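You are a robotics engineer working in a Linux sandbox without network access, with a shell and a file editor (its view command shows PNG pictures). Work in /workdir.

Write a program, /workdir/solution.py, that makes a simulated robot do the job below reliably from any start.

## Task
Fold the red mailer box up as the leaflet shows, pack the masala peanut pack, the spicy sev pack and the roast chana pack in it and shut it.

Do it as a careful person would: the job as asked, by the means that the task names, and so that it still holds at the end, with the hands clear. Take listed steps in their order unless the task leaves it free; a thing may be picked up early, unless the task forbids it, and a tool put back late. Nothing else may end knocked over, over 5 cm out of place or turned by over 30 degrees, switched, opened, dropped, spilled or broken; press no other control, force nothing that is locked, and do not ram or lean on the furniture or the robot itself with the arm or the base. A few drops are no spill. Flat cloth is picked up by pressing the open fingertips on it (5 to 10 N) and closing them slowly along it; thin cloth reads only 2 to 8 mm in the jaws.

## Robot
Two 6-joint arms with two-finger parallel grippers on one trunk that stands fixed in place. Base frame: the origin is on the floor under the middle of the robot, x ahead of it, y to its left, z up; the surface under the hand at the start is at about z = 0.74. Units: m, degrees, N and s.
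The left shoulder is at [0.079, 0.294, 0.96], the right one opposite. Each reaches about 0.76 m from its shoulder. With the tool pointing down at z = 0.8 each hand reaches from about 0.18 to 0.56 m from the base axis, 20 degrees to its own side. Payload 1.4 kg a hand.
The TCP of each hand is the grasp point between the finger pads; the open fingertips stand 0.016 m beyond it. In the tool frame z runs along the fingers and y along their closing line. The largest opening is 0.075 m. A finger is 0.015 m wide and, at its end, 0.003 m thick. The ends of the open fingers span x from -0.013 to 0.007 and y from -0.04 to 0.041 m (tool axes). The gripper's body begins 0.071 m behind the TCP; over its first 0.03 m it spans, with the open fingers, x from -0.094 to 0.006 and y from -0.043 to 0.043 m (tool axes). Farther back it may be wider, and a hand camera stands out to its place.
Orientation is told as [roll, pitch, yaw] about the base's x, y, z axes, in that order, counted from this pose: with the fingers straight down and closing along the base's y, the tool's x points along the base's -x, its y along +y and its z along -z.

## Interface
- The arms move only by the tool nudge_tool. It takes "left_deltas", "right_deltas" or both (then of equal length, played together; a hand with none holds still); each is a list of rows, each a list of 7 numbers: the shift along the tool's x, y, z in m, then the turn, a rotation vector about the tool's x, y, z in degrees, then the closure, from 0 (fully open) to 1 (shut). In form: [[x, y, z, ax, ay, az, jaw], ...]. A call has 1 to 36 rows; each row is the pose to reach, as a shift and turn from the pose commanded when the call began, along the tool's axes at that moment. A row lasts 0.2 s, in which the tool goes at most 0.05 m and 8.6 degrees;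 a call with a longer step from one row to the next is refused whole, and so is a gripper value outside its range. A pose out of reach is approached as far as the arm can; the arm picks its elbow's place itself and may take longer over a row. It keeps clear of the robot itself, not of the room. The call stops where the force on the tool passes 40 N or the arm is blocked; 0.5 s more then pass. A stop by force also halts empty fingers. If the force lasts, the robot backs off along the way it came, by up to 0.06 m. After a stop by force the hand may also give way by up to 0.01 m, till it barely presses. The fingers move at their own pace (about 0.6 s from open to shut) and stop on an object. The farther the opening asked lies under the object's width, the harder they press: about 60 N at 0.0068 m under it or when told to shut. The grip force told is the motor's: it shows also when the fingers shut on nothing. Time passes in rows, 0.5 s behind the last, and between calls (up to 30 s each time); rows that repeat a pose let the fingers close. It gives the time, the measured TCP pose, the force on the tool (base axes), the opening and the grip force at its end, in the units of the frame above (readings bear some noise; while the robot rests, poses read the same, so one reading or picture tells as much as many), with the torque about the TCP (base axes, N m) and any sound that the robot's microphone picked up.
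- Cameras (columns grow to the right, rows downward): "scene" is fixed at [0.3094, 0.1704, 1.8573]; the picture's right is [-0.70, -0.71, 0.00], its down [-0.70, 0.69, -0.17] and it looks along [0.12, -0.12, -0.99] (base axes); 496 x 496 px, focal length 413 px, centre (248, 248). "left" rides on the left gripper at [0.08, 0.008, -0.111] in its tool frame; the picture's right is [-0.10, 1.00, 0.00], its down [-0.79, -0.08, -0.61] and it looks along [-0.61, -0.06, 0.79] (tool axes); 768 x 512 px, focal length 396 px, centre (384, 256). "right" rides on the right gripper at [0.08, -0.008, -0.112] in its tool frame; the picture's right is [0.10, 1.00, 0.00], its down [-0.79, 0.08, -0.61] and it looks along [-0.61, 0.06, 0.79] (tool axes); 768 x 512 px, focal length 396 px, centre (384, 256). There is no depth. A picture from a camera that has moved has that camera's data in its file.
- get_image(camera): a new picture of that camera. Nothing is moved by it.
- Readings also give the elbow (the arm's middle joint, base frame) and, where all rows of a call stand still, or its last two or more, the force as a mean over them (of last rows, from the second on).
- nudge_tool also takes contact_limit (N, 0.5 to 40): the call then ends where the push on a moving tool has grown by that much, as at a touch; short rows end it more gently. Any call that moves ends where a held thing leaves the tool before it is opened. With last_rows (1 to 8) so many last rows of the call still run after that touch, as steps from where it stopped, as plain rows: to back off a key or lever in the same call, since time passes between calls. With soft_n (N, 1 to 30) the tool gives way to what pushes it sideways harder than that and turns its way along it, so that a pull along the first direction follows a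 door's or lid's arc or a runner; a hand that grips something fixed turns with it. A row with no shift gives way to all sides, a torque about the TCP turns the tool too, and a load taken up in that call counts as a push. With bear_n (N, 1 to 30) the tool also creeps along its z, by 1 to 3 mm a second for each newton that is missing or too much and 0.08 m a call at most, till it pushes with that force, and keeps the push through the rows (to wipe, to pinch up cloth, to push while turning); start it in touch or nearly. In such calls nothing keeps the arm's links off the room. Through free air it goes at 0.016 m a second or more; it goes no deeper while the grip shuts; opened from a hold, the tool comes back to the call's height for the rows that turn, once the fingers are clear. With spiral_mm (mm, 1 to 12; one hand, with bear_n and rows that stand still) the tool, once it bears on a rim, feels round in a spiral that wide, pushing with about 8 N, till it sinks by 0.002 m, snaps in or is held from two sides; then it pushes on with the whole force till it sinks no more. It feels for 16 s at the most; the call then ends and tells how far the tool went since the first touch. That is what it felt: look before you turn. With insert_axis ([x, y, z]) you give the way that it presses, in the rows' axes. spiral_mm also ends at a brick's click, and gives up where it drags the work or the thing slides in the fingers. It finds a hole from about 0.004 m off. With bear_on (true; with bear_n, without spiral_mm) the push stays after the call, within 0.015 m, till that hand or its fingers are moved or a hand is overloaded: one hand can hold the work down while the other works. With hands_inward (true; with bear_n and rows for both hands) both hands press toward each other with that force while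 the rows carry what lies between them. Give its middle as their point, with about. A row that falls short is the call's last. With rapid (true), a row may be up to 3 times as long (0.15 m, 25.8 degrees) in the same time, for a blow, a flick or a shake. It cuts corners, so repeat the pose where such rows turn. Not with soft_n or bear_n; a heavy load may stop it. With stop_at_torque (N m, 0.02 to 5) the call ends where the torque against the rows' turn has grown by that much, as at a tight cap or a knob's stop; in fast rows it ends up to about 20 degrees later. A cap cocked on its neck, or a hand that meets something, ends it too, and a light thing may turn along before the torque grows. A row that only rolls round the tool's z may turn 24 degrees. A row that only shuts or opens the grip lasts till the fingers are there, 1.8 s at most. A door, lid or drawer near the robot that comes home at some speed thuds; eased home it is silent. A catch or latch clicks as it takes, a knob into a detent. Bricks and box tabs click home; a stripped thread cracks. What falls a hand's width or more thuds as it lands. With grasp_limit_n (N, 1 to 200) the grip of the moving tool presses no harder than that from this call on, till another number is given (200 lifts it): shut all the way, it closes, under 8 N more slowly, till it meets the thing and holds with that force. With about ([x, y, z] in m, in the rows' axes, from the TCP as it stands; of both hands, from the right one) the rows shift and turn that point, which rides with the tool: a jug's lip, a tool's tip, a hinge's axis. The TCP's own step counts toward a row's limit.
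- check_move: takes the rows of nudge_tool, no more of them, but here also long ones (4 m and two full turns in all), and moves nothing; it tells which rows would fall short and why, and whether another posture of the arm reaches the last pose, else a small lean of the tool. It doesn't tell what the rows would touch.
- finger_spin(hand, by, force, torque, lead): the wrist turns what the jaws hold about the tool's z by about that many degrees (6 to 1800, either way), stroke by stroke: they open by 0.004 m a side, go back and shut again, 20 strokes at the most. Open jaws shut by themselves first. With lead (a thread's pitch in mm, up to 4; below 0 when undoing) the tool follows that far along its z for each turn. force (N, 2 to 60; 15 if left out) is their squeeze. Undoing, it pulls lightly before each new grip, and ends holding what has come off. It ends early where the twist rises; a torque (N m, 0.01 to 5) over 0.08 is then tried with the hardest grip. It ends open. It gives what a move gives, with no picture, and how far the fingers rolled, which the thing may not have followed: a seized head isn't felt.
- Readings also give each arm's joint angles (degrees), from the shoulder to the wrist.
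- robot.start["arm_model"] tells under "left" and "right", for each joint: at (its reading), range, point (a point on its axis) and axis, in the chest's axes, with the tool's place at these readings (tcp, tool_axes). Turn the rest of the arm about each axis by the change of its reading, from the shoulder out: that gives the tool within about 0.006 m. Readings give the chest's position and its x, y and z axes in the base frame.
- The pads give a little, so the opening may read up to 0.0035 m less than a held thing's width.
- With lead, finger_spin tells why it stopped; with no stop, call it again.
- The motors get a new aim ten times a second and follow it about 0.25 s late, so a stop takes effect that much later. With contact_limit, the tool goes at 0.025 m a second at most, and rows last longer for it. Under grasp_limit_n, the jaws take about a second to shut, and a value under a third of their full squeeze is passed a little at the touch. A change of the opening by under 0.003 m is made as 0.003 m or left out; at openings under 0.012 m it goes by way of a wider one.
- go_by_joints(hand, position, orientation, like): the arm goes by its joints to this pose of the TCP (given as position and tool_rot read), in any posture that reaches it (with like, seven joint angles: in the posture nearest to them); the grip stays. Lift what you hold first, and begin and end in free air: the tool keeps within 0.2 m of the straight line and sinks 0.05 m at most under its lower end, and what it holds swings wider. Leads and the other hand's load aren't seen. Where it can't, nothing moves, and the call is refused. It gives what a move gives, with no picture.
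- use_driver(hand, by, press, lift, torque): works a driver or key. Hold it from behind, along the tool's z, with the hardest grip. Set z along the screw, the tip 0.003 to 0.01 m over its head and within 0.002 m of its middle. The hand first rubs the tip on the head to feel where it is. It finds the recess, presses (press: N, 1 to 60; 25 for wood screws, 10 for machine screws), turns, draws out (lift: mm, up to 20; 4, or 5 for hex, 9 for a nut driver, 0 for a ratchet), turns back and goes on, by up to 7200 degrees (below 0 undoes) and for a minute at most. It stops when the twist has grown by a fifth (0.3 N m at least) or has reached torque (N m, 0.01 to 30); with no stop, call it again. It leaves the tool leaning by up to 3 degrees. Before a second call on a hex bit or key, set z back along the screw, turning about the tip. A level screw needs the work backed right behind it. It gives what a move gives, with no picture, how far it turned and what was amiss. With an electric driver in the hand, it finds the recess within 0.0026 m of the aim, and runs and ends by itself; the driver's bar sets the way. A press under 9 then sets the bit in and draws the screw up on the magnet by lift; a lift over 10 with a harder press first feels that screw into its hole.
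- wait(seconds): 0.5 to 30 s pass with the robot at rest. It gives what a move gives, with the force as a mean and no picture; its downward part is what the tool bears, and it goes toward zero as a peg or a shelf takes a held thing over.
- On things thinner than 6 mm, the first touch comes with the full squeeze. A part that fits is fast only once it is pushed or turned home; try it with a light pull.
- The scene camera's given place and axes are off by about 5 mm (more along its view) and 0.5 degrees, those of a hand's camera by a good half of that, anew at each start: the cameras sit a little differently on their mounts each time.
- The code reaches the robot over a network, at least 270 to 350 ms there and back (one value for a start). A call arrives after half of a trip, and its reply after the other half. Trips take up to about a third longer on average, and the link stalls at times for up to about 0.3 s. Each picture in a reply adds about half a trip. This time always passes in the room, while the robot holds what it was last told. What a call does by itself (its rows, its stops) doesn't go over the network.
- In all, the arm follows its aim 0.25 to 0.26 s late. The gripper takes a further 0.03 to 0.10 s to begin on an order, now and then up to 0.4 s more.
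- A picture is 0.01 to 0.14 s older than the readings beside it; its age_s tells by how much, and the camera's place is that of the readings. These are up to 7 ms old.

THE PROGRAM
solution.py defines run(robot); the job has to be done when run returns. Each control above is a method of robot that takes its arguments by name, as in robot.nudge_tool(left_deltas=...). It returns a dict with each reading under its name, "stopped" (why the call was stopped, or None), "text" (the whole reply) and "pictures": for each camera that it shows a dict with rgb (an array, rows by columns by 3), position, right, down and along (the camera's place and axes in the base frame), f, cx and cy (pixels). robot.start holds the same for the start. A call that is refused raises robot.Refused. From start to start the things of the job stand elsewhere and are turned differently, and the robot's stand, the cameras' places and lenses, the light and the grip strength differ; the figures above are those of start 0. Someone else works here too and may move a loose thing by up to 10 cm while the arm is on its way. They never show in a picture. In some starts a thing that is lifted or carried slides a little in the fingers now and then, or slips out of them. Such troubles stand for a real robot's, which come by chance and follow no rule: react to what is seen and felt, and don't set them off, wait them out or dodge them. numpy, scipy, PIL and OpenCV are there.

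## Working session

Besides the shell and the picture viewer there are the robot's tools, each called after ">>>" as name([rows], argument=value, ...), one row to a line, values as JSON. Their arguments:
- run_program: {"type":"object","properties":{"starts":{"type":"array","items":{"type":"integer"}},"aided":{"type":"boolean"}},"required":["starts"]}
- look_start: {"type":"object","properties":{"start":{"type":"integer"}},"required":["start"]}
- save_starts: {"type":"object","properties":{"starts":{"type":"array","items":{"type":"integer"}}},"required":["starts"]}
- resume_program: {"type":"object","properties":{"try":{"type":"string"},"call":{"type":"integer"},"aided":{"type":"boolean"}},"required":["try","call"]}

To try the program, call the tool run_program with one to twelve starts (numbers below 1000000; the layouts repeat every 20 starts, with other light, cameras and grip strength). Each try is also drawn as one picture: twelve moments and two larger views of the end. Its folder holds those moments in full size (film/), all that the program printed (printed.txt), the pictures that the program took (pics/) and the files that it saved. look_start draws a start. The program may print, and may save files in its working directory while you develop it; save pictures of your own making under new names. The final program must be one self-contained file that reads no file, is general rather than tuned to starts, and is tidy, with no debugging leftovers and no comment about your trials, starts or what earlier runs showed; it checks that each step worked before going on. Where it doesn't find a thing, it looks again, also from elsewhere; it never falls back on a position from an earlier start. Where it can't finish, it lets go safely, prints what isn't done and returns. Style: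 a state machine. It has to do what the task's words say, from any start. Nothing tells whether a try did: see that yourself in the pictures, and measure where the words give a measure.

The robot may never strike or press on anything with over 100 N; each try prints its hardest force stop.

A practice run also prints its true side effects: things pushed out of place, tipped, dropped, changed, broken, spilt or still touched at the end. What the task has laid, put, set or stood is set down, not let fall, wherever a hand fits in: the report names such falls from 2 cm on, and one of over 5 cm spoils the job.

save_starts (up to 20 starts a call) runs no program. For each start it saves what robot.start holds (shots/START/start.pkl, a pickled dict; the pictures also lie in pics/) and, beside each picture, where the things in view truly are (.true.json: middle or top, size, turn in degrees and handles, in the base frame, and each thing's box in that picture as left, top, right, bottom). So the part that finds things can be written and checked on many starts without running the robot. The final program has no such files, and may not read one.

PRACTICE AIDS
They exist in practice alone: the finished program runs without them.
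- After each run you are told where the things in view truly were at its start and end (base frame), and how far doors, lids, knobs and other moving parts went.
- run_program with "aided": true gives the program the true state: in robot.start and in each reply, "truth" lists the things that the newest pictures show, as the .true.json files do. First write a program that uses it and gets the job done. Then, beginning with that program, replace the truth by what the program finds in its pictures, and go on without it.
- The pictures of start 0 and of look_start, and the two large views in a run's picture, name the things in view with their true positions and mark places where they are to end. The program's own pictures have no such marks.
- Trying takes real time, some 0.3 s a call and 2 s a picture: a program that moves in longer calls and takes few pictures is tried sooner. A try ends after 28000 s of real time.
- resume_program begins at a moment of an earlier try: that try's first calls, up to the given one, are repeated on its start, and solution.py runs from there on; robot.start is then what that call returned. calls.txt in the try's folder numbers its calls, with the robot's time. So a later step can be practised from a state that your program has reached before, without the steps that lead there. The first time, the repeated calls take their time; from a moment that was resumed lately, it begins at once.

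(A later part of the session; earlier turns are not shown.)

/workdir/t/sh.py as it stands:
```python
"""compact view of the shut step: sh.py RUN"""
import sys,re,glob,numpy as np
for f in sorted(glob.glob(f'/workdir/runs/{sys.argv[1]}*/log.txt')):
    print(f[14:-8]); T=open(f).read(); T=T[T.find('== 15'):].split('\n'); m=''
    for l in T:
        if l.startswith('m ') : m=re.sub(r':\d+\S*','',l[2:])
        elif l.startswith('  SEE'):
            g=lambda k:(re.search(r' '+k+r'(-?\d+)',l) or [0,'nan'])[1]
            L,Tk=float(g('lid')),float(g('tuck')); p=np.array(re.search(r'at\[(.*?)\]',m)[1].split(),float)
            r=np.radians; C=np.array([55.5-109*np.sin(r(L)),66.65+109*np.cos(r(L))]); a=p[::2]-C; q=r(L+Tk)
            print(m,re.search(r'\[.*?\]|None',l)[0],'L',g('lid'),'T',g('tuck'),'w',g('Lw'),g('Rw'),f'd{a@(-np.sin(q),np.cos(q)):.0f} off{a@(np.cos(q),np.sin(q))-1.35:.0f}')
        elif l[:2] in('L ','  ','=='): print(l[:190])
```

```bash
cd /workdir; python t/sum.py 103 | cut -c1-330
```

```text
##### 103_start21
  common [ 5.8 -4.2 -1.4] <0 #0> 
 L #8 survey:172 l 0.98 [415 153 -14] d[11.6 2.1 -0.8] 
 L #10 survey:172 l 0.98 [417 153 -14] d[14. 2. -0.6] 
 L #12 survey:172 l 0.99 [417 152 -13] d[13.6 1.3 -0.3] 
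 L #15 survey:172 r 0.95 [410 153 -16] d[7.3 2.3 -2.9] 
 L #19 survey:172 r 0.95 [403 150 -15] d[-0.4 -0.9 -2.3] 
 L #21 survey:172 r 0.97 [403 149 -14] d[-0.3 -1.9 -1.2] <1 #26> 
 L #39 confirm:104/press:116 sl 0.95 0.96 [387 187 26] d[6.7 -1.5 -1.3] 
 L #46 shove:193/place_blank:203 sl 0.92 0.92 [394 116 63] d[5.3 -2.5 -1.4] 
 L #49 confirm:104/press:116 sl 0.91 0.91 [394 115 63] d[5.4 -2.5 -1.3] <2 #93> 
 L #118 inspect:101 slr 0.91 0.87 0.91 0.80 0.80 0.91 [403 109 90] d[4.6 -4.7 -1.2] tilt14.0 front86 Lfe-24(-21) Rfe-25(-21)<3 #118> 
 L #147 inspect:101 slr 0.95 0.84 0.66 0.75 0.73 [406 112 92] d[4.4 -3.9 -1.5] front70 back84 lid-39 Lfe-17(-14) Lbe-37 Rfe-13 Rbe-38<4 #147> 
 L #174 fold_ear:448/close_side:517 sl 0.92 0.89 0.88 0.89 [406 186 13] d[5.8 -5.1 -1.8] front83 Lbe84(80)~8
 L #181 fold_ear:448/close_side:518 sl 0.93 0.90 0.90 0.92 [406 186 13] d[5.8 -4.8 -1.8] Lfe85~10 Lbe83(80)~7
 L #222 inspect:101 slr 0.91 [407 184 13] d[7.5 -2.6 -1.4] Lt85(69) Li95(109)<5 #222> 
 L #225 confirm:104/hover:109 sl 0.96 [408 183 13] d[8. -4.1 -1.4] Lt85(69) Li95(109)
 L #236 confirm:104/hover:109 sl 0.92 0.89 [407 183 12] d[8.2 -4.2 -1.8] <6 #245> 
 L #261 fold_ear:448/close_side:517 sr 0.94 0.89 0.92 [378 189 -3] d[7.2 -2.4 -1.8] Rbe85~10
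 L #268 fold_ear:448/close_side:518 sr 0.95 0.91 0.94 0.93 [378 189 -3] d[7.3 -2.2 -1.9] Rfe85~10 Rbe85~10<7 #299> <8 #311> 
 L #319 carry:212/carry_by_side:239 sr 0.92 0.92 [414 140 -20] d[7.4 -6.5 -1.8] 
 L #334 fold_wing:600/fold_right_wing:607 sr 0.91 0.91 0.90 0.89 0.84 0.85 [415 141 -20] d[7.8 -6.4 -1.7] lid-42 Rw95~4<9 #344> 
 L #364 fold_wing:600/fold_left_wing:613 sl 0.97 0.95 0.84 0.94 [415 71 24] d[4.8 -4.6 -1.6] lid-37 Lw91~9<10 #371> 
 L #390 inspect:101 slr 0.95 0.96 0.82 0.95 [417 71 26] d[5.9 -5.8 -1.3] lid-31 tuck45(48)<11 #390> <12 #401> <13 #423> <14 #445> <15 #474> 
 L #532 shut:840 slr 0.82 0.84 0.83 [417 70 25] d[6.1 -5.8 -2. ] lid88(91) tuck87~12 Rt85(93) Ri95(86)
  PRINT The box is folded, packed and shut.
 END
 t986 real1371 calls536 off [1. -1. 0.9 -3.8 0.2 -0.5] [-2.9 1.3 -0.9 3.1 -3. -1.4]
##### 103_start22
  common [2.6 3.9 0.7] <0 #0> <1 #26> <2 #83> 
 L #108 inspect:101 slr 0.93 0.93 0.90 0.87 [407 116 88] d[1.4 2.7 1.1] tilt14.0 front88 Lfe-34 Rfe-35(-33)<3 #108> 
 L #138 inspect:101 slr 0.96 0.77 0.80 0.82 0.82 0.50 0.64 [409 118 88] d[1.6 3.9 0.7] front74 back86 lid-38 Lfe-17(-20) Lbe-41 Rfe-15(-20) Rbe-43(-40)<4 #138> 
 L #152 inspect:101/bring_box:252 slr 0.95 0.94 [407 188 13] d[2.2 3.4 0.7] Rfe-16
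 L #165 fold_ear:448/close_side:517 sl 0.92 0.89 0.89 0.89 [407 188 13] d[1.3 3.2 0.8] front82 Lbe84~8 Rfe-16(-21)
 L #172 fold_ear:448/close_side:518 sl 0.93 0.89 0.91 [408 189 13] d[1.8 3.7 0.8] Lfe85~10 Lbe84~7 Rfe-16(-21)<5 #201> <6 #213> 
 L #221 carry:212/carry_by_side:239 sr 0.88 0.92 [380 184 -3] d[1.1 3.8 1.1] tilt1.0 Rfe-16(-25)
 L #229 fold_ear:448/close_side:517 sr 0.88 0.91 0.81 0.85 0.83 0.88 [377 186 -4] d[3.2 4.4 0.5] Rfe-16(-25) Rbe85~9
 L #236 fold_ear:448/close_side:518 sr 0.91 0.86 0.86 0.89 [377 187 -4] d[3.4 4.9 0.3] Rfe85~10 Rbe85~9
 L #261 inspect:101 slr 0.83 0.83 [374 187 -3] d[1.9 2.9 1.2] <7 #261> 
 L #264 confirm:104/hover:109 sr 0.78 0.95 [375 187 -2] d[3.2 2.7 1.7] 
 L #273 inspect:101 slr 0.86 0.86 [375 187 -3] d[2.8 2.7 1.4] Lfe90~30 Lbe90~30 Rt85(92)<8 #273> 
 L #276 confirm:104/hover:109 sl 0.83 0.88 [375 186 -3] d[3.5 2. 1.3] Lfe90~30 Lbe87(90)~30 Rt85(92) Ri95(88)
 L #281 carry:212/carry_by_side:239 sr 0.84 0.88 [413 141 -19] d[3.3 1. 0.8] Lfe90~30 Lbe87(90)~30 Rt85(92) Ri95(88)
 L #296 fold_wing:600/fold_right_wing:607 sr 0.86 0.89 0.85 0.80 [413 141 -19] d[3.3 1.3 1. ] lid-39 Lfe90~30 Lbe86(90)~30 Rw95~9 Rt85(92) Ri95(88)
 L #306 inspect:101 slr 0.90 0.92 [410 71 26] d[5.6 4.1 0.5] Lfe90~30 Lbe86~30 Rw92 Rt85(92) Ri95(88)<9 #306> 
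 L #326 fold_wing:600/fold_left_wing:613 sl 0.97 0.94 0.87 0.93 [414 69 24] d[3.5 4.1 0.5] lid-39 Lfe90~30 Lbe94~30 Lw91~9 Rt85(92) Ri95(88)
 L #333 inspect:101 slr 0.90 0.93 [411 70 26] d[5.5 4.5 0.8] Lfe87~30 Lbe94(90)~30 Lw92 Rt85(92) Ri95(88)<10 #333> 
 L #352 inspect:101 slr 0.91 0.93 0.90 0.93 0.82 0.68 [412 69 26] d[5.6 4.1 0.7] lid-30 tuck49 Lfe85~30 Lbe94(90)~30 Rt85(92) Ri95(88)<11 #352> <12 #363> <13 #385> <14 #407> <15 #436> 
 L #492 shut:840 slr 0.80 0.85 0.80 0.84 0.74 0.82 0.82 [411 68 26] d[5.2 3.2 0.6] lid89(91) tuck88~12 Lfe81~29 Lbe80(90) Rt85(95) Ri95(86)
  PRINT The box is folded, packed and shut.
 END
 t941 real1253 calls496 off [-1.5 0. -0.1 0.4 -1.3 1.6] [0.6 0.1 -0.4 -1.5 1.7 2.2]
##### 103_start23
  common [ 3.8 -4.7 -0.3] <0 #0> <1 #26> 
 L #46 shove:193/place_blank:203 sl 0.70 0.62 [379 195 59] d[4.2 -5.7 0.3] 
 L #49 confirm:104/press:116 sl 0.71 0.80 0.80 [379 195 59] d[3.9 -5.7 0.2] Lfe44(0)~29
 L #56 shove:193/place_blank:203 sl 0.86 0.85 [390 133 81] d[3.1 -6.3 -0.4] Lfe22~4 Lo-0~4 Lt2~10 Li29~30
 L #59 confirm:104/press:116 sl 0.79 0.92 [390 133 81] d[3.3 -5.9 -0.4] Lfe22(0) Lo29(0)~5 Lt2~10 Li9~30
 L #66 shove:193/place_blank:203 sl 0.88 0.91 [399 115 89] d[3.3 -6.6 -0.1] Lfe22(0) Lo29(0)~5 Lt2~10 Li13~30
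 L #70 inspect:101/bring_box:252 slr 0.75 0.75 [398 116 89] d[1.5 -6.4 -0.4] Lfe22(0) Lo21 Lt3~10 Li95~27
 L #73 confirm:104/press:116 sr 0.90 0.89 [399 116 89] d[2.7 -5.6 -0.2] Lfe22(0) Lo20(0) Lt1~9 Li95(0)~17
 L #83 flick:323/prop_lid:336 sl 0.92 0.94 [398 118 89] d[2.5 -4.9 -0.3] lid4 tuck-1 Lfe22(0) Lo19(0) Lt1~8 Li94(0)~12
 L #93 inspect:101 slr 0.78 0.81 0.80 [399 117 89] d[2.5 -5.3 -0.3] back14 lid7 Lfe1 Lt1~8 Li93~12<2 #93> 
 L #96 confirm:104/hover:109 sl 0.89 0.89 [398 116 89] d[2.2 -5.8 -0.5] Lo20(-0) Lt1~8 Li94~12
 L #118 inspect:101 slr 0.82 0.74 0.75 0.62 0.67 0.77 0.65 [397 117 88] d[1. -7.6 -0.1] tilt13.0 front87 Lfe-35(-32) Lt-1~7 Li92~10 Rfe-34(-32)<3 #118> 
 L #122 confirm:104/hover:109 sr 0.84 [399 117 88] d[2.5 -8.2 0.4] tilt13.0 Lo17(0) Lt-1~7 Li92~9
 L #129 fold_back:394 sl 0.95 [398 113 88] d[3.4 -4.8 0.6] front65~4 Lfe-14~10 Lo19(0) Lt-0~7 Li93~9 Rfe-16(-12)~4
 L #148 inspect:101 slr 0.87 0.87 0.66 0.80 0.76 0.59 0.64 0.62 [401 121 88] d[1.5 -6.8 -0.7] front71 back86(88) lid-40(-42) Lfe-16(-19) Lbe-42 Lt-0~6 Li92~9 Rfe-14(-19) Rbe-43<4 #148> 
 L #151 confirm:104/hover:109 sl 0.88 [400 122 88] d[1.3 -6.4 -0.9] Lfe-16(-19) Lo19(0) Lt-0~6 Li92~8 Rfe-14(-19)
 L #156 carry:212/carry_by_front:221 sr 0.92 0.93 [407 190 13] d[3.8 -5. -0.1] front75(78) Lfe-16(-20) Lo19(-0) Lt-0~6 Li92(0)~8 Rfe-15(-20)
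 L #162 inspect:101/bring_box:252 slr 0.83 0.87 [407 190 13] d[4.3 -4.6 -0.3] Lo-17(0) Lt-3(0)~10 Li59(0)~13 Rfe-15
 L #175 fold_ear:448/close_side:517 sl 0.63 0.95 0.58 0.93 0.92 0.59 0.72 0.86 0.86 [406 190 13] d[3.7 -5.2 -0. ] front82 Lbe88(86)~4 Lt-13(0)~9 Li18(0)~9 Rfe-15(-20)
 L #182 fold_ear:448/close_side:518 sl 0.95 0.92 0.94 [406 190 13] d[3.9 -5.1 0. ] lid-40 tuck-54~30 Lfe85(83)~10 Lbe88(86) Lt-14(0)~6 Li16(0)~7 Rfe-15(-20)<5 #211> <6 #223> 
 L #231 carry:212/carry_by_side:239 sr 0.86 0.90 [379 187 -3] d[4.7 -4.2 -0.6] Rfe-15(-22)
 L #239 fold_ear:448/close_side:517 sr 0.84 0.88 0.81 0.84 0.81 [377 188 -3] d[5.2 -4.5 0.1] Rfe-16(-22) Rbe85~10
 L #246 fold_ear:448/close_side:518 sr 0.89 0.84 0.83 0.86 0.86 [377 188 -3] d[5.1 -3.9 -0. ] Rfe85~10 Rbe85~10
 L #271 inspect:101 slr 0.87 0.87 [376 189 -2] d[5.4 -4.4 -0.5] <7 #271> 
 L #283 inspect:101 slr 0.86 0.86 [377 188 -3] d[5.9 -4.7 -0.5] <8 #283> 
 L #286 confirm:104/hover:109 sl 0.79 0.80 [377 188 -3] d[5.6 -4.6 -0.9] 
 L #306 fold_wing:600/fold_right_wing:607 sr 0.78 0.74 0.72 [415 143 -19] d[6.2 -6.9 -0.4] lid-41 Rw92~8<9 #316> 
 L #319 confirm:104/hover:109 sr 0.86 0.94 [410 70 27] d[3.8 -3.9 -0.4] 
 L #336 fold_wing:600/fold_left_wing:613 sl 0.97 0.91 0.82 0.87 0.87 [415 69 25] d[3.6 -4.4 -0.5] lid-41 Lw92~8<10 #343> 
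 L #346 confirm:104/hover:109 sr 0.85 0.85 [412 69 26] d[3.4 -3.6 -0. ] 
 L #362 inspect:101 slr 0.90 0.90 0.90 [413 69 26] d[3.1 -4.1 -0.4] lid-33 tuck49<11 #362> <12 #373> <13 #395> <14 #417> <15 #447> 
 L #458 confirm:104/hover:109 sl 0.87 0.90 [410 65 26] d[2.3 -4.7 -0.1] Rt85(95) Ri95(86)
 L #505 shut:840 slr 0.83 0.82 0.74 0.72 [410 66 26] d[2.2 -4.2 -0.1] lid88(91) tuck78(88) Rt85(94) Ri95(86)
 L #509 inspect:101 slr 0.86 [412 67 26] d[3.6 -2.7 -0.2] tuck78(88) Rt85(94) Ri95(86)
  PRINT The box is folded, packed and shut.
 END
 t1006 real1320 calls509 off [0.1 0.3 -0.5 0.2 -0.9 -0.1] [0. 0.3 -0.1 -0.3 1.6 -3.3]
##### 103_start24
  common [-11.4  -1.3  -0.4] <0 #0> 
 L #6 survey:172 l 0.98 [426 226 35] d[-9.2 4.8 0.9] <1 #26> <2 #73> 
 L #98 inspect:101 slr 0.92 0.92 0.92 0.92 0.92 0.92 [402 112 86] d[-12.1 -2.2 -0.4] tilt12.0 front85 Lfe-20(-18) Rfe-22(-18)<3 #98> 
 L #128 inspect:101 slr 0.98 0.74 0.83 0.77 0.78 0.81 0.80 [405 116 87] d[-12. -2.1 -0.2] front70(67) back88 lid-42 Lfe-16(-13)~4 Lbe-40 Rfe-12 Rbe-41<4 #128> 
 L #155 fold_ear:448/close_side:517 sl 0.89 0.89 0.88 [405 185 13] d[-12.4 -3.2 -0.1] front82 Lbe85(83)~10
 L #162 fold_ear:448/close_side:518 sl 0.89 0.85 0.89 [405 185 13] d[-12.5 -2.6 -0. ] front83 Lfe85~10 Lbe85(83)~10<5 #191> <6 #203> 
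 L #219 fold_ear:448/close_side:517 sr 0.93 0.86 0.86 [376 188 -3] d[-12.2 -1.3 -1. ] Rbe85~10
 L #226 fold_ear:448/close_side:518 sr 0.92 0.89 0.88 0.92 [376 188 -3] d[-12.4 -1. -1.1] Rfe85~10 Rbe86~9<7 #257> <8 #269> 
 L #292 fold_wing:600/fold_right_wing:607 sr 0.93 0.96 0.93 0.96 0.93 0.96 [414 142 -19] d[-10.8 -3.2 -0.3] lid-42 Rw93<9 #302> 
 L #322 fold_wing:600/fold_left_wing:613 sl 0.97 0.89 0.90 0.86 [418 73 24] d[-12.2 -1.8 -0.7] lid-39 Lw91~10<10 #329> 
 L #348 inspect:101 slr 0.94 0.95 0.95 [418 73 26] d[-11.1 -1.5 -0.4] lid-30 tuck47<11 #348> <12 #359> <13 #381> <14 #403> <15 #432> 
  PRINT Trouble while trying to shut the lid: the finger has slid off the right side<99 #440> 
  ! 447 park:96/inspect:99 {heard: thud}<15 #450> 
 L #458 carry:212/carry_by_side:239 sr 0.82 [418 68 29] d[-10.5 -0. -0.2] tilt1.0 Lw94(80) Rt85(92) Ri95(87)
  PRINT Trouble while trying to shut the lid: the finger has slid off the right side<99 #473> <15 #483> 
  PRINT Trouble while trying to shut the lid: the finger has slid off the right side<99 #491> <15 #501> 
  PRINT Trouble while trying to shut the lid: the finger has slid off the right side<99 #509> 
  PRINT Not done: shut the lid
 END
 t966 real1242 calls519 off [-0.7 -0.2 0.8 2. -1.3 2.4] [-1.1 0.9 0.1 4.1 -0.8 -3.9]
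##### 103_start25
  common [7.2 3.  0.6] <0 #0> 
 L #12 survey:172 l 0.99 [393 183 34] d[0.7 1.6 -0.2] <1 #26> <2 #73> 
 L #99 inspect:101 slr 0.91 0.91 0.91 [408 118 87] d[6.8 -0.1 -0. ] tilt13.0 front91 Lfe-39 Rfe-37<3 #99> 
  ! 111 fold_back:399 {stopped: stopped in row 4 (right hand): the force on the tool passed its limit at 40 N (the readings are from after the stop); the commanded pose is
  PRINT Trouble while trying to fold the back wall: stopped in row 4 (right hand): the force on the tool passed its limit at 40 N (the readings are from after the stop); the commanded pose is now the m<99 #111> 
 L #121 inspect:101/back_off:150 slr 0.43 0.44 0.54 0.42 0.92 [404 100 85] d[6.6 0.6 0.5] tilt13.0 front74 back13 lid7 tuck2 Lfe-27 Lbe-1 Rfe-26 Rbe-1<2 #121> 
 m #132 overfold:287/fold_front:377 r at[-12 44 12] e[1 24 -18] w0<3 #138> 
  ! 162 fold_back:405 {stopped: stopped in row 6 (right hand): the arm was blocked (forearm on something outside); the commanded pose is now the measured one, stopped in r
  PRINT Trouble while trying to fold the back wall: stopped in row 6 (right hand): the arm was blocked (forearm on something outside); the commanded pose is now the measured one<99 #162> 
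 L #172 inspect:101/back_off:150 slr 0.95 0.76 0.95 0.61 0.66 0.72 0.63 [407 104 85] d[6.7 2.4 0.7] front75~10 back87 lid-31(-34) tuck-2 Lfe-18(-22)~5 Lbe-44 Rfe-17(-22)~5 Rbe-45(-43)<4 #172> 
 L #199 fold_ear:448/close_side:517 sl 0.96 0.92 0.88 0.93 [404 189 12] d[5.2 2.4 0.4] front82 Lbe86~6 Rfe-17(-22)~4
 L #206 fold_ear:448/close_side:518 sl 0.95 0.93 0.94 [404 190 12] d[5.2 2.5 0.4] Lfe85~10 Lbe87~5 Rfe-17(-22)~4
  PRINT Trouble while trying to close the left side: the left side does not close<99 #221> 
 L #231 inspect:101/back_off:150 slr 0.79 0.87 0.93 0.94 [411 194 12] d[6.1 2.9 0.3] lid-40 tuck-0 Lfe83 Lbe91(85)~6 Lo-10(0) Lt14(0)~18 Li33(-0)~18 Rfe-15~12 Rbe-43<4 #231> 
 L #266 inspect:101 slr 0.93 0.93 [414 189 12] d[5.8 3.2 1.1] Rfe-13~12<5 #266> <6 #278> 
 L #286 carry:212/carry_by_side:239 sr 0.93 [377 188 -2] d[5.7 3.3 0.6] Rfe-5(-26)
 L #294 fold_ear:448/close_side:517 sr 0.85 0.92 0.80 0.81 [378 187 -3] d[7.8 2.1 1.1] Rfe-5(-26) Rbe84~10
 L #301 fold_ear:448/close_side:518 sr 0.90 0.85 0.87 0.90 [377 189 -3] d[7.2 2.6 0.2] Rfe85~10 Rbe84~10<7 #326> <8 #338> 
 L #346 carry:212/carry_by_side:239 sr 0.89 0.92 [411 146 -19] d[8.2 3. 0.5] 
 L #361 fold_wing:600/fold_right_wing:607 sr 0.89 0.88 0.84 [411 146 -19] d[7.4 3. 0.5] lid-43 Rw91~7<9 #371> 
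 L #391 fold_wing:600/fold_left_wing:613 sl 0.95 0.95 0.67 0.95 [418 65 24] d[8.1 3.4 0.5] lid-41 Lw90~8<10 #398> 
 L #401 confirm:104/hover:109 sr 0.80 0.87 [414 67 26] d[8. 3.5 1.2] 
 L #417 inspect:101 slr 0.94 0.94 0.95 [414 66 26] d[9.4 4.3 1.2] lid-33 tuck49<11 #417> <12 #428> <13 #451> <14 #474> <15 #503> 
  PRINT Trouble while trying to shut the lid: the finger has slid off the right side<99 #511> <15 #521> 
 L #529 carry:212/carry_by_side:239 sr 0.80 [419 64 28] d[8.3 6.6 1.1] tilt1.0 Lw88(77) Ri95(90)
  PRINT Trouble while trying to shut the lid: the finger has slid off the right side<99 #544> <15 #554> 
 L #610 shut:840 slr 0.89 0.88 0.88 [427 52 23] d[9.2 3.9 1.2] lid78 tuck90(99) Rt85(93) Ri95(86)
 L #614 inspect:101 slr 0.89 [427 52 23] d[9.5 4.2 1.1] tuck89(99) Rt85(93)<15 #614> 
 L #617 confirm:104/hover:109 sr 0.96 [427 52 23] d[9.3 4.4 1.1] tuck89(99) Rt85(93) Ri95(86)
 L #634 shut:840 slr 0.89 [428 53 23] d[10.1 4.8 1.5] lid79 tuck89(98) Rt85(93) Ri95(86)
 L #638 inspect:101 slr 0.92 [428 53 23] d[10.4 5.2 1.3] tuck88(98) Rt85(93)
  PRINT Not done: shut the lid
 END
 t1194 real1571 calls638 off [-0.2 0.2 -0.4 -0.4 1.6 -0.4] [1.4 -0.4 -0.1 -3.6 1.6 -2.4]
##### 103_start26
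  common [3.4 0.2 0.2] <0 #0> 
 L #6 survey:172 l 0.96 [407 152 -14] d[-2.7 0.3 -1.1] <1 #26> <2 #83> 
 L #108 inspect:101 slr 0.93 0.86 0.93 0.77 0.92 [407 117 86] d[2.7 -0.5 0.3] tilt13.0 front86 Lfe-31 Rfe-31(-29)<3 #108> 
 L #138 inspect:101 slr 0.93 0.93 0.72 0.69 [409 120 86] d[2.8 -0.6 -0.1] front73 back86 lid-39 Lfe-16(-18) Lbe-42 Rfe-15(-18) Rbe-43(-41)<4 #138> 
 L #141 confirm:104/hover:109 sl 0.91 0.91 [409 121 86] d[3. -0.5 -0.1] Rfe-15(-18)
 L #165 fold_ear:448/close_side:517 sl 0.93 0.89 0.88 0.86 [401 189 12] d[3. -0.6 0. ] front82 Lbe85~9 Rfe-15(-20)
 L #172 fold_ear:448/close_side:518 sl 0.94 0.90 0.90 0.92 [401 190 12] d[3.1 -0.3 0.1] Lfe85~10 Lbe85(83)~8 Rfe-15(-20)<5 #207> <6 #219> 
 L #227 carry:212/carry_by_side:239 sr 0.91 0.92 [377 190 -3] d[2.8 -0.1 0.5] Rfe-15(-24)
 L #235 fold_ear:448/close_side:517 sr 0.90 0.93 0.85 0.86 0.79 0.85 [376 190 -3] d[3.4 0.5 -0.1] Rfe-15(-24) Rbe85~10
 L #242 fold_ear:448/close_side:518 sr 0.93 0.89 0.89 0.93 [376 191 -3] d[3.4 0.7 -0.2] Rfe85~10 Rbe85~10<7 #279> <8 #308> 
 L #311 confirm:104/hover:109 sl 0.93 0.96 [377 189 -3] d[4.5 -0.8 0.3] 
 L #331 fold_wing:600/fold_right_wing:607 sr 0.89 0.88 0.82 [415 144 -19] d[3.9 -1. 0.8] lid-40 Rw94~8<9 #341> 
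 L #361 fold_wing:600/fold_left_wing:613 sl 0.94 0.92 0.78 0.89 [416 72 23] d[2.8 2. -0. ] lid-38 Lw92~9<10 #368> 
 L #371 confirm:104/hover:109 sr 0.83 0.96 [415 72 25] d[4.8 0.6 -0.2] 
 L #387 inspect:101 slr 0.90 0.90 0.90 [416 71 25] d[4.6 1.3 -0. ] lid-31 tuck46(49)~4 Lt85(82)~9 Li95(97)~29<11 #387> <12 #398> <13 #425> <14 #447> 
 L #466 confirm:104/hover:109 sr 0.81 0.83 [417 72 25] d[4.7 2.2 -0.1] Lt91(82)~7 Li96~29<15 #476> 
 m #516 follow:785/lead_tuck_in:818 l at[-32 -25 100] e[23 12 1] w39
 L #534 shut:840 slr 0.65 0.71 0.68 0.72 0.72 0.72 [415 94 11] d[0.1 -10.7 1.2] lid56(53) tuck72(58) Lt94(82)~5 Li102(97)~5 Ro96(90) Rt88(94)~30 Ri95(86)
 L #538 inspect:101 slr 0.76 0.81 [415 96 10] d[-0. -8.8 0.2] tuck71(58) Lo82(90) Lt90(82)~6 Li102(97)~5 Ro96(90) Rt92 Ri95(86)<15 #538> 
 L #541 confirm:104/hover:109 sr 0.70 0.71 [415 98 10] d[-0.3 -7.4 0.2] tuck71(58) Lo83(90) Lt90(82)~6 Li102(97)~5 Ro96(90) Ri95(86)
  PRINT Trouble while trying to shut the lid: the top of the right side is not to be felt<99 #549> 
 L #559 inspect:101/back_off:150 slr 0.85 [417 102 10] d[1.7 -7.9 -0.1] lid50 tuck64(58) Lw92~12 Lo83(90) Lt89(82)~8 Li101(97)~9 Rw96~12 Ro95(90) Rt92 Ri95(86)<15 #559> 
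 L #562 confirm:104/hover:109 sr 0.76 0.77 [417 103 10] d[2.2 -6.8 0.4] tuck64(58) Lw92~12 Lo83(90) Lt90(82)~8 Li102(97)~9 Rw95 Ro95(90) Ri95(86)
  PRINT Trouble while trying to shut the lid: the finger has slid off the right side<99 #567> 
 L #577 inspect:101/back_off:150 slr 0.89 [418 103 10] d[3.5 -7.4 0.1] lid50 tuck61(58) Lw92~12 Lo83(90) Lt88(82)~8 Li102(97)~9 Rw96(94)~12 Ro95(90) Rt93 Ri95(86)<15 #577> 
 L #580 confirm:104/hover:109 sr 0.82 0.82 [418 104 10] d[4.1 -6.3 0.4] Lw92~12 Lo84(90) Lt89(82)~8 Li103(97)~9 Rw95 Ro95(90) Ri95(86)
  PRINT Trouble while trying to shut the lid: the finger has slid off the right side<99 #585> 
 L #595 inspect:101/back_off:150 slr 0.91 [418 103 10] d[3.2 -7. 0.1] lid50 tuck60 Lw92~12 Lo84(90) Lt87(82)~8 Li103(97)~9 Rw96(94)~12 Rt92 Ri95(86)
  PRINT Not done: shut the lid
 END
 t1103 real1468 calls595 off [-0.8 -0.4 0.4 -0.6 -1.1 4.9] [-0.1 -0.1 0.5 -1.2 0.6 -1.3]
##### 103_start37
  common [3.7 4.6 0.4] <0 #0> <1 #26> 
 L #46 shove:193/place_blank:203 sl 0.95 0.95 [386 199 62] d[3.2 5. 0.6] <2 #93> 
 L #118 inspect:101 slr 0.95 0.92 0.95 [402 115 90] d[3.1 2.8 0.1] tilt12.0 front88 Lfe-34 Rfe-35(-32)<3 #118> 
 L #122 confirm:104/hover:109 sr 0.94 0.85 [402 115 90] d[3.2 2.7 0.1] tilt12.0 
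 L #148 inspect:101 slr 0.94 0.74 0.73 0.61 0.63 0.73 0.63 [404 116 90] d[2.2 4.5 0.1] front73 back86 lid-38 Lfe-21(-19) Lbe-41 Rfe-15(-19) Rbe-42(-40)<4 #148> 
 L #175 fold_ear:448/close_side:517 sl 0.92 0.89 0.89 0.88 [401 188 12] d[2.2 4.1 0.9] front83 Lbe86~8 Rfe-15(-21)
 L #182 fold_ear:448/close_side:518 sl 0.94 0.91 0.90 0.92 [401 188 12] d[2.1 4.3 0.9] Lfe85~10 Lbe86~7 Rfe-15(-21)<5 #217> <6 #229> 
 L #237 carry:212/carry_by_side:239 sr 0.89 0.91 [378 185 -3] d[3.2 3.5 0.7] tilt1.0 Rfe-15
 L #245 fold_ear:448/close_side:517 sr 0.87 0.91 0.80 0.86 0.80 0.88 [376 186 -4] d[4.1 4.3 0.1] Rfe-15(-23) Rbe85~10
 L #252 fold_ear:448/close_side:518 sr 0.92 0.88 0.88 0.91 [376 187 -4] d[3.8 4.7 0.1] Rfe85~10 Rbe85~10<7 #277> <8 #289> 
 L #312 fold_wing:600/fold_right_wing:607 sr 0.92 0.93 0.85 [415 143 -19] d[4.7 2.9 0.7] lid-39 Rw94<9 #322> 
 L #325 confirm:104/hover:109 sr 0.84 0.87 [410 74 26] d[6.2 6.3 0.4] Lo82(90)
 L #342 fold_wing:600/fold_left_wing:613 sl 0.92 0.91 0.83 0.87 [415 72 24] d[4. 4.6 -0.1] lid-38 Lw91~10 Lo82(90) Lt86(82)~10 Li95(98)~30
 L #349 inspect:101 slr 0.89 [414 72 26] d[5.8 4.2 -0.3] Lw91 Lo81(90) Lt87(82)~9 Li102(98)~10<10 #349> 
 L #352 confirm:104/hover:109 sr 0.90 [414 73 26] d[6.4 5.1 -0.3] Lo81(90) Lt88(82)~7 Li102(98)~10
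 L #368 inspect:101 slr 0.87 0.85 0.76 0.86 [416 72 26] d[5.6 4.5 0.8] lid-30 tuck48(50)~4 Lo81(90) Lt88(82)~5 Li102(98)~6<11 #368> 
 L #371 confirm:104/hover:109 sr 0.91 [415 73 25] d[4.9 4.7 0.2] tuck48 Lo81(90) Lt88(82)~5 Li102(98)~6
 L #379 inspect:101 slr 0.88 [414 71 26] d[7.6 5.8 0.7] lid-36 tuck61(64) Lo81(90) Lt88(82)~4 Li101(98)~4<12 #379> 
 L #391 confirm:104/hover:109 sr 0.64 0.64 0.64 0.64 0.63 0.77 0.77 [412 70 26] d[6.1 5.4 0.5] tuck61(64) Lo81(90) Lt88(82) Li101(98)~4
 L #401 inspect:101 slr 0.89 [413 70 26] d[7.2 4.9 0.8] tuck62 Lo81(90) Lt88(82) Li101(98)<13 #401> 
 L #413 confirm:104/hover:109 sr 0.70 0.69 [415 72 25] d[9. 7.2 0.4] Lt88(82)
 L #423 inspect:101 slr 0.90 [412 71 26] d[4.8 4.9 0.5] Lo82(90) Lt88(82)<14 #423> 
 L #426 confirm:104/hover:109 sr 0.66 0.67 [412 71 26] d[4.9 5.2 0.6] Lo82(90) Lt88(82)
  PRINT Trouble while trying to pack the roast chana pack: the roast chana pack is not between the fingers<99 #438> 
 L #448 inspect:101/back_off:150 slr 0.89 [411 70 25] d[3.9 3.9 0.5] front90 lid-37 tuck63 Lw92(89) Lo81(90) Lt88(82)~8 Li101(98)~9 Rw89(92)<14 #448> 
 L #453 confirm:104/hover:109 sr 0.66 0.66 [411 71 26] d[4.4 4.6 0.5] Lo81(90) Lt89(82)~8 Li101(98)~9
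 L #469 confirm:104/hover:109 sr 0.65 0.64 [412 71 25] d[4.9 5. 0.5] Lo81(90) Lt89(82)~7 Li101(98)~9
 L #479 inspect:101 slr 0.90 [411 70 25] d[4.1 4.2 0.5] Lo81(90) Lt89(82)~5 Li100(98)~6<15 #479> 
 L #482 confirm:104/hover:109 sr 0.82 0.85 [411 70 25] d[4. 4. 0.5] Lt90(82)~5 Li100~6
 L #490 confirm:104/hover:109 sl 0.88 [411 70 26] d[3.8 4. 0.7] Lo81(90) Lt91(82)~5 Li100(98)~6 Rt85(94) Ri95(86)
 L #533 shut:840 slr 0.82 0.81 0.77 [413 71 25] d[5.9 4.5 0.4] lid89(91) tuck87~12 Lo81(90) Lt90(82) Li99~4 Rt85(93) Ri95(86)
 L #537 inspect:101 slr 0.84 [413 71 25] d[5.9 4.6 0.5] tuck88~12 Lo81(90) Lt90(82) Li99 Rt85(93) Ri95(86)
  PRINT The box is folded, packed and shut.
 END
 t1036 real1362 calls537 off [-0.8 -0. 0.1 -0.2 0.8 5. ] [-0.1 0.4 -0.6 -0.5 0.1 6.5]
##### 103_start39
  common [ 2.7 -5.6  0.4] <0 #0> 
 L #8 survey:172 l 0.97 [427 116 0] d[-0.6 -11.7 0.2] 
 L #10 survey:172 l 0.97 [424 120 0] d[-3.7 -7.8 0.4] 
 L #12 survey:172 l 1.00 [424 119 0] d[-3.5 -8.5 0.2] <1 #26> 
 L #46 shove:193/place_blank:203 sl 0.90 0.89 [396 126 77] d[3. -6.5 1.1] 
 L #56 shove:193/place_blank:203 sl 0.93 0.95 [399 115 87] d[1.9 -5.8 0.2] 
 L #59 confirm:104/press:116 sl 0.91 0.93 [399 115 87] d[2. -5.6 0.2] 
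 L #66 shove:193/place_blank:203 sl 0.90 0.91 [400 115 91] d[2.8 -6.2 0.4] 
 L #73 confirm:104/press:116 sr 0.92 0.90 [400 115 92] d[2.6 -5.6 0.5] 
 L #83 flick:323/prop_lid:336 sl 0.85 0.86 [400 119 91] d[2.3 -3.5 -0.1] lid4 tuck-0 Lo7(0)~5 Lt7(0)~9 Li23(0)~12
 L #93 inspect:101 slr 0.79 0.90 [400 116 91] d[1.3 -5.4 0.4] back14 lid8 Lo-0 Lt-1~8 Li1~8<2 #93> 
 L #119 inspect:101 slr 0.86 0.85 0.85 0.85 0.65 [400 117 91] d[1. -6. 1.] tilt12.0 front90 Lfe-39 Lt-1~6 Li0~6 Rfe-25(-38)~11<3 #119> 
 L #123 confirm:104/hover:109 sr 0.70 0.73 [400 116 91] d[1.2 -7.4 0.9] tilt12.0 Lt1~9 Li35~12 Rfe-28(-38)~6
 L #130 fold_back:394 sl 0.79 0.80 0.78 [398 110 89] d[1.3 -2.1 -0.4] front67 Lfe-14~10 Lo2~5 Lt3(0)~8 Li36~9 Rfe-15(-13)
 L #149 inspect:101 slr 0.74 0.80 0.90 0.58 0.73 0.65 0.71 0.60 [403 118 91] d[1.5 -6.2 0.3] front74 back88 lid-40 Lfe-18(-20) Lbe-40 Lo-1 Lt1~8 Li-0~8 Rfe-16(-20) Rbe-41(-39) Rw1<4 #149> 
 L #176 fold_ear:448/close_side:517 sl 0.86 0.85 0.85 [409 190 12] d[1.4 -5. -0.1] front81 Lbe85~10 Lt1 Li0
 L #183 fold_ear:448/close_side:518 sl 0.86 0.82 0.84 [410 190 12] d[1.9 -5.3 0.8] Lfe85(82)~10 Lbe86~10 Li-0<5 #212> 
 L #224 inspect:101 slr 0.93 0.94 [412 185 12] d[2. -6.2 0.1] <6 #224> 
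 L #227 confirm:104/hover:109 sl 0.84 0.94 [412 185 12] d[1.7 -5.6 0. ] Lt92(86)
 L #232 carry:212/carry_by_side:239 sr 0.91 0.95 [379 186 -2] d[1.8 -5.8 0.6] Lt92(86) Rfe-18(-26) Ro-1 Rt1~9 Ri2~11
 L #240 fold_ear:448/close_side:517 sr 0.86 0.90 0.80 0.84 0.82 0.87 [379 187 -3] d[2.1 -5.3 0.4] Lt92(86) Rfe-18(-26) Rbe85~10 Rt2~7 Ri2~7
 L #247 fold_ear:448/close_side:518 sr 0.91 0.86 0.85 0.89 [379 187 -3] d[2.2 -5.1 0.3] Lt92(86) Rfe85~10 Rbe84~10 Rt2~5 Ri2~5<7 #278> 
 L #281 confirm:104/hover:109 sr 0.90 0.92 [378 186 -2] d[3.3 -7. 0.9] Lt93(85)<8 #290> 
 L #313 fold_wing:600/fold_right_wing:607 sr 0.93 0.91 0.89 [421 153 -16] d[1.4 -8.3 1.2] lid-35 Lt92(86) Rw91~8
 L #316 carry:212/fold_right_wing:608 sr 0.91 [415 59 23] d[4.5 -4.9 -0. ] Lt92(85) Rw90(81)~7<9 #323> 
 L #343 fold_wing:600/fold_left_wing:613 sl 0.96 0.89 0.87 0.80 0.84 [419 58 21] d[3.3 -4. 0.3] lid-37 Lw91~8 Lt93(85)<10 #350> 
 L #369 inspect:101 slr 0.92 0.93 0.93 [421 57 22] d[2.8 -4.5 0.5] lid-32 tuck51 Lt93(85)<11 #369> <12 #380> 
 L #392 confirm:104/hover:109 sr 0.79 0.78 [418 55 21] d[3.5 -5.1 1. ] Lt93(85)<13 #402> 
 L #414 confirm:104/hover:109 sr 0.82 0.81 [418 55 21] d[2.8 -4.3 1.1] Lt93(85)<14 #424> 
 L #427 confirm:104/hover:109 sr 0.80 0.80 [419 55 21] d[3.7 -5.1 1. ] Lt93(85)
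 L #443 confirm:104/hover:109 sr 0.77 0.77 [419 56 21] d[3.6 -5.2 1.1] Lt93(85)<15 #453> 
 L #464 confirm:104/hover:109 sl 0.77 0.77 [419 56 22] d[3.8 -5. 1.8] Lt93(85) Rt85(95) Ri95(86)
 m #491 follow:785/lead_tuck_in:818 l at[-27 -30 122] e[28 -12 17] w40
 m #493 follow:785/lead_tuck_in:818 l at[-28 -30 121] e[29 -12 23] w40
 m #495 follow:785/lead_tuck_in:818 l at[-28 -30 120] e[29 -12 26] w40
 m #498 follow:785/lead_tuck_in:818 l at[-16 -31 121] e[45 -13 41] w38
  PRINT Trouble while trying to shut the lid: a move was refused: row 1 steps farther than a row can; nothing moved<99 #499> 
 L #509 inspect:101/back_off:150 slr 0.72 0.64 0.86 0.87 [409 66 24] d[3.3 -4.8 -0.3] front91 lid8(6) tuck80 Lw93~5 Lt93(85) Rw80(82) Rt85(94) Ri95(86)<15 #509> 
 m #548 follow:785/lead_tuck_in:818 l at[-21 -28 122] e[30 -2 7] w37
 m #550 follow:785/lead_tuck_in:818 l at[-23 -29 120] e[33 -2 13] w38
 m #552 follow:785/lead_tuck_in:818 l at[-23 -29 119] e[34 -1 17] w38
 L #577 shut:840 slr 0.76 0.75 0.78 [407 67 25] d[2.1 -4.6 0.7] lid89 tuck88~12 Lt93(85) Rt85(95) Ri95(86)
 L #581 inspect:101 slr 0.81 0.81 [408 68 25] d[2.6 -3.9 0.8] tuck88~12 Lt93(85) Rt85(95) Ri95(86)
  PRINT The box is folded, packed and shut.
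 END
 t1044 real1414 calls581 off [-0.6 0.7 -1. 2.3 -2.1 -1. ] [0.5 0.1 0.1 -1.5 1.2 -5.7]
```

```bash
cd /workdir; for s in 21 22 23 24 25 26 37 39; do echo "# $s"; grep -E "^m .*hold_side|SEE.*hold_side" runs/103_start$s/log.txt | sed -E 's/^m #([0-9]+) ([a-z_]+):[^ ]* r at/\1 \2 /; s/  SEE.*(Rt[0-9]+).*/\1/; s/ e\[[^]]*\]//; s/ +/ /g' | tr '\n' '|' | cut -c1-900; echo; done
```

```text
# 21
478 touch_top [ 15 -88 68] w17|479 lean [ 15 -90 66] w18|480 hold_side [ 15 -89 66] w8|Rt82|482 lean [ 13 -89 60] w8|

# 22
440 touch_top [ 14 -90 68] w17|441 lean [ 14 -91 65] w17|442 hold_side [ 14 -93 66] w8|Rt92|444 lean [ 13 -95 62] w8|

# 23
451 touch_top [ 15 -89 67] w18|452 lean [ 15 -92 64] w18|453 hold_side [ 15 -92 64] w8|Rt90|455 lean [ 14 -95 60] w8|

# 24
436 touch_top [ 14 -89 66] w17|437 lean [ 7 -97 50] w18|438 hold_side [ 7 -106 42] w9|Rt95|440 lean [ 6 -111 36] w9|469 touch_top [ 14 -90 65] w17|470 lean [ 13 -93 62] w17|471 hold_side [ 14 -92 62] w8|Rt92|473 lean [ 13 -93 57] w8|487 touch_top [ 15 -88 69] w17|488 lean [ 9 -90 58] w17|489 hold_side [ 9 -96 56] w11|Rt95|491 lean [ 7 -109 49] w10|505 touch_top [ 16 -88 64] w17|506 lean [ 12 -88 54] w17|507 hold_side [ 13 -96 48] w9|Rt95|509 lean [ 11 -101 40] w9|

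# 25
507 touch_top [ 14 -89 68] w17|508 lean [ 11 -92 58] w17|509 hold_side [ 12 -98 55] w10|Rt95|511 lean [ 10 -118 44] w10|540 touch_top [ 15 -88 65] w17|541 lean [ 13 -90 56] w17|542 hold_side [ 12 -96 50] w9|Rt95|544 lean [ 11 -103 44] w9|558 touch_top [ 15 -88 64] w17|559 touch_top [ 13 -87 77] w17|560 touch_top [ 15 -85 60] w17|561 touch_top [ 14 -85 77] w17|562 touch_top [ 13 -91 67] w17|563 lean [ 13 -94 65] w17|564 hold_side [ 13 -92 65] w8|Rt91|566 lean [ 12 -95 62] w8|618 touch_top [ 15 -87 73] w17|619 lean [ 14 -92 66] w17|620 hold_side [ 14 -94 66] w7|Rt93|622 lean [ 13 -95 63] w8|

# 26
480 touch_top [ 15 -88 68] w17|481 lean [ 15 -90 67] w18|482 hold_side [ 15 -90 67] w8|Rt81|484 lean [ 13 -92 62] w10|542 touch_top [ 14 -90 64] w18|543 touch_top [ 12 -90 75] w18|544 touch_top [ 14 -84 63] w18|545 touch_top [ 12 -84 76] w18|546 touch_top [ 13 -93 62] w18|547 touch_top [ 13 -93 75] w18|548 touch_top [ 14 -80 60] w18|549 touch_top [ 13 -79 76] w17|563 touch_top [ 14 -89 65] w17|564 lean [ 14 -92 63] w17|565 hold_side [ 15 -92 63] w7|Rt94|567 lean [ 12 -95 58] w8|581 touch_top [ 14 -89 65] w17|582 lean [ 14 -91 63] w17|583 hold_side [ 14 -91 63] w7|Rt94|585 lean [ 10 -96 57] w8|

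# 37
483 touch_top [ 15 -88 67] w17|484 lean [ 14 -90 65] w18|485 hold_side [ 15 -90 65] w8|Rt86|487 lean [ 13 -90 61] w8|

# 39
457 touch_top [ 15 -89 68] w17|458 lean [ 15 -90 66] w17|459 hold_side [ 15 -90 66] w8|Rt84|461 lean [ 13 -93 60] w13|513 touch_top [ 14 -88 66] w18|514 lean [ 14 -91 64] w18|516 hold_side [ 16 -93 65] w6|Rt93|518 lean [ 14 -96 62] w7|
```

```bash
cd /workdir; python t/sh.py 103_start26 | sed -n 1,26p | cut -c1-130; for s in 21 22 23 37; do python t/sh.py 103_start$s | grep follow | awk 'NR>2' | sed -E 's/.*e(\[[^]]*\]).* L (-?[0-9]+) T ([0-9]+) .* (d-?[0-9]+) off(-?[0-9]+)/\2,\3,\4,\5/' | tr '\n' ' '; echo; done; sed -n '399p;405p' src/d_job.py; grep -E "#(10[5-9]|11[01]|15[89]|16[012]) " runs/103_start25/log.txt | cut -c1-140
```

```text
103_start26
== 15 shut the lid #476 t919 real1232
L #479 confirm:104/hover:109 sr 0.84 [415  71  25] d[ 3.2  0.1 -0.4] Lt91(82)~7 Li99~9
#482 hold_side r at[ 15 -90  67] e[0 0 0] w8 [412.  71.  25.   0.] L -37 T 63 w nan 94 d-31 off-135
L #487 confirm:104/hover:109 sl 0.93 [416  71  25] d[ 3.7 -0.2 -0.1] Lt91(82)~7 Li98~9 Rt85(95) Ri95(86)
#492 follow l at[123 -26 203] e[ 0 -1  3] w52 [412.  71.  25.   0.] L -37 T 63 w 91 94 d43 off22
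#494 follow l at[107 -24 187] e[3 1 0] w52 [412.  71.  25.   0.] L -35 T 64 w 91 94 d33 off4
#496 follow l at[ 65 -25 195] e[2 1 2] w49 [412.  71.  25.   0.] L -18 T 66 w 91 94 d34 off1
#498 follow l at[ 32 -27 190] e[-2 -1  1] w49 [412.  71.  25.   0.] L -1 T 68 w 91 94 d29 off2
#500 follow l at[  8 -23 176] e[-3  1 -2] w49 [412.  71.  25.   0.] L 16 T 68 w 91 94 d18 off1
#502 follow l at[-11 -24 163] e[-4  1 -2] w49 [412.  71.  25.   0.] L 29 T 68 w 91 93 d13 off1
#504 follow l at[-23 -25 147] e[-4  2 -1] w46 [412.  71.  25.   0.] L 41 T 68 w 91 93 d7 off-1
#506 follow l at[-35 -25 129] e[-9  1  0] w44 [412.  71.  25.   0.] L 55 T 66 w 91 93 d1 off-1
#508 follow l at[-41 -25 109] e[-15   1  -4] w39 [412.  71.  25.   0.] L 70 T 64 w 91 93 d-8 off-2
#510 follow l at[-22 -18 110] e[-1  8 -5] w39 [412.  71.  25.   0.] L 61 T 63 w 91 93 d-9 off-19
#512 follow l at[-16 -18 112] e[13 13 -5] w39 [412.  71.  25.   0.] L 59 T 63 w 91 93 d-13 off-22
#514 follow l at[-24 -22 103] e[22 14  0] w39 [412.  71.  25.   0.] L 66 T 63 w 91 93 d-11 off-20
#516 follow l at[-32 -25 100] e[23 12  1] w39 [412.  71.  25.   0.] L 70 T 63 w 91 93 d-8 off-14
#518 follow l at[-36 -26  99] e[22 10  0] w39 [412.  71.  25.   0.] L 71 T 63 w 91 93 d-6 off-12
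#520 follow l at[-41 -25  91] e[21  9  4] w39 [412.  71.  25.   0.] L 77 T 63 w 91 93 d-6 off-9
#522 follow l at[-45 -26  81] e[21  9  7] w36 [412.  71.  25.   0.] L 83 T 63 w 91 93 d-5 off-7
#524 shut l at[-20 -20  73] e[-2  5  2] w75 [412.  71.  25.   0.] L 86 T 52 w 91 93 d-21 off-27
#526 shut l at[-21 -18  71] e[-2  7  2] w75 [412.  71.  25.   0.] L 87 T 44 w 91 93 d-24 off-24
#528 shut l at[-13 -24 151] e[ 1  1 -4] w75 [412.  71.  25.   0.] L 54 T 55 w 91 93 d-25 off11
L #534 shut:840 slr 0.65 0.71 0.68 0.72 0.72 0.72 [415  94  11] d[  0.1 -10.7   1.2] lid56(53) tuck72(58) Lt94(82)~5 Li102(97)~5 R
L #538 inspect:101 slr 0.76 0.81 [415  96  10] d[-0.  -8.8  0.2] tuck71(58) Lo82(90) Lt90(82)~6 Li102(97)~5 Ro96(90) Rt92 Ri95(86)
-16,71,d31,3 -1,71,d30,3 14,71,d21,3 28,72,d16,3 39,83,d15,1 39,83,d15,1 39,83,d13,0 52,98,d11,-2 52,98,d9,-3 52,98,d9,-2 61,104,d7,-6 70,108,d6,-8 78,108,d7,-10 83,108,d7,-10 
-17,65,d31,2 -8,76,d41,-0 5,83,d35,1 18,88,d34,2 28,99,d32,0 38,108,d31,-0 46,117,d31,-1 45,124,d41,0 46,124,d41,1 47,124,d42,1 53,125,d42,2 59,124,d41,3 60,124,d41,4 
-19,66,d34,1 -8,76,d40,-1 6,82,d32,1 18,87,d32,-0 28,97,d30,-1 39,108,d30,-0 48,115,d28,-2 49,120,d38,-2 52,127,d41,-0 52,127,d43,2 52,126,d43,3 58,126,d41,3 59,125,d42,4 60,125,d41,4 
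-35,64,d30,5 -16,67,d30,2 -6,75,d38,0 7,82,d32,1 19,85,d30,-1 29,96,d29,-1 40,106,d29,-2 48,114,d29,-3 55,117,d28,-4 61,119,d32,-3 65,120,d34,-3 65,120,d36,-3 
            arms.move('left', *[self.round_wall('left', slope - 10, radius, 0, 55, OPEN) for radius in (245, 172)])
        arms.move('right', leaning(0, 12), bend=5)
m #105 press:117/fold_back:390 r at[-18   0   5] e[0 0 7] w0
m #106 press:120/fold_back:390 r at[-20   1   3] e[-2  1 -2] w0
m #107 press:120/fold_back:390 r at[-24   3   0] e[-4  2 -3] w0
m #108 fold_back:393 r at[-37   6  -8] e[-17   5 -11] w0
L #110 fold_back:394 sl 0.99 [405 112  86] d[7.1 2.1 0.9] tilt1.0 front67(69) Lfe-15(-12)~10 Rfe-26
m #111 fold_back:399 l at[233  19  15] e[ 5 -1 -1] w75
== 99 back off #111 t213 real249
m #158 overfold:287/fold_back:403 l at[ 8 29 19] e[ 4  9 -9] w0
m #159 overfold:287/fold_back:403 l at[10 33 13] e[  7  13 -12] w0
m #160 overfold:290/fold_back:403 l at[128  22  80] e[-2  2 -3] w0
m #161 fold_back:404 r at[-31   0  -1] e[-14   1  -5] w0
m #162 fold_back:405 r at[ -2 -13  10] e[ 14 -13   6] w0
== 99 back off #162 t320 real381
```

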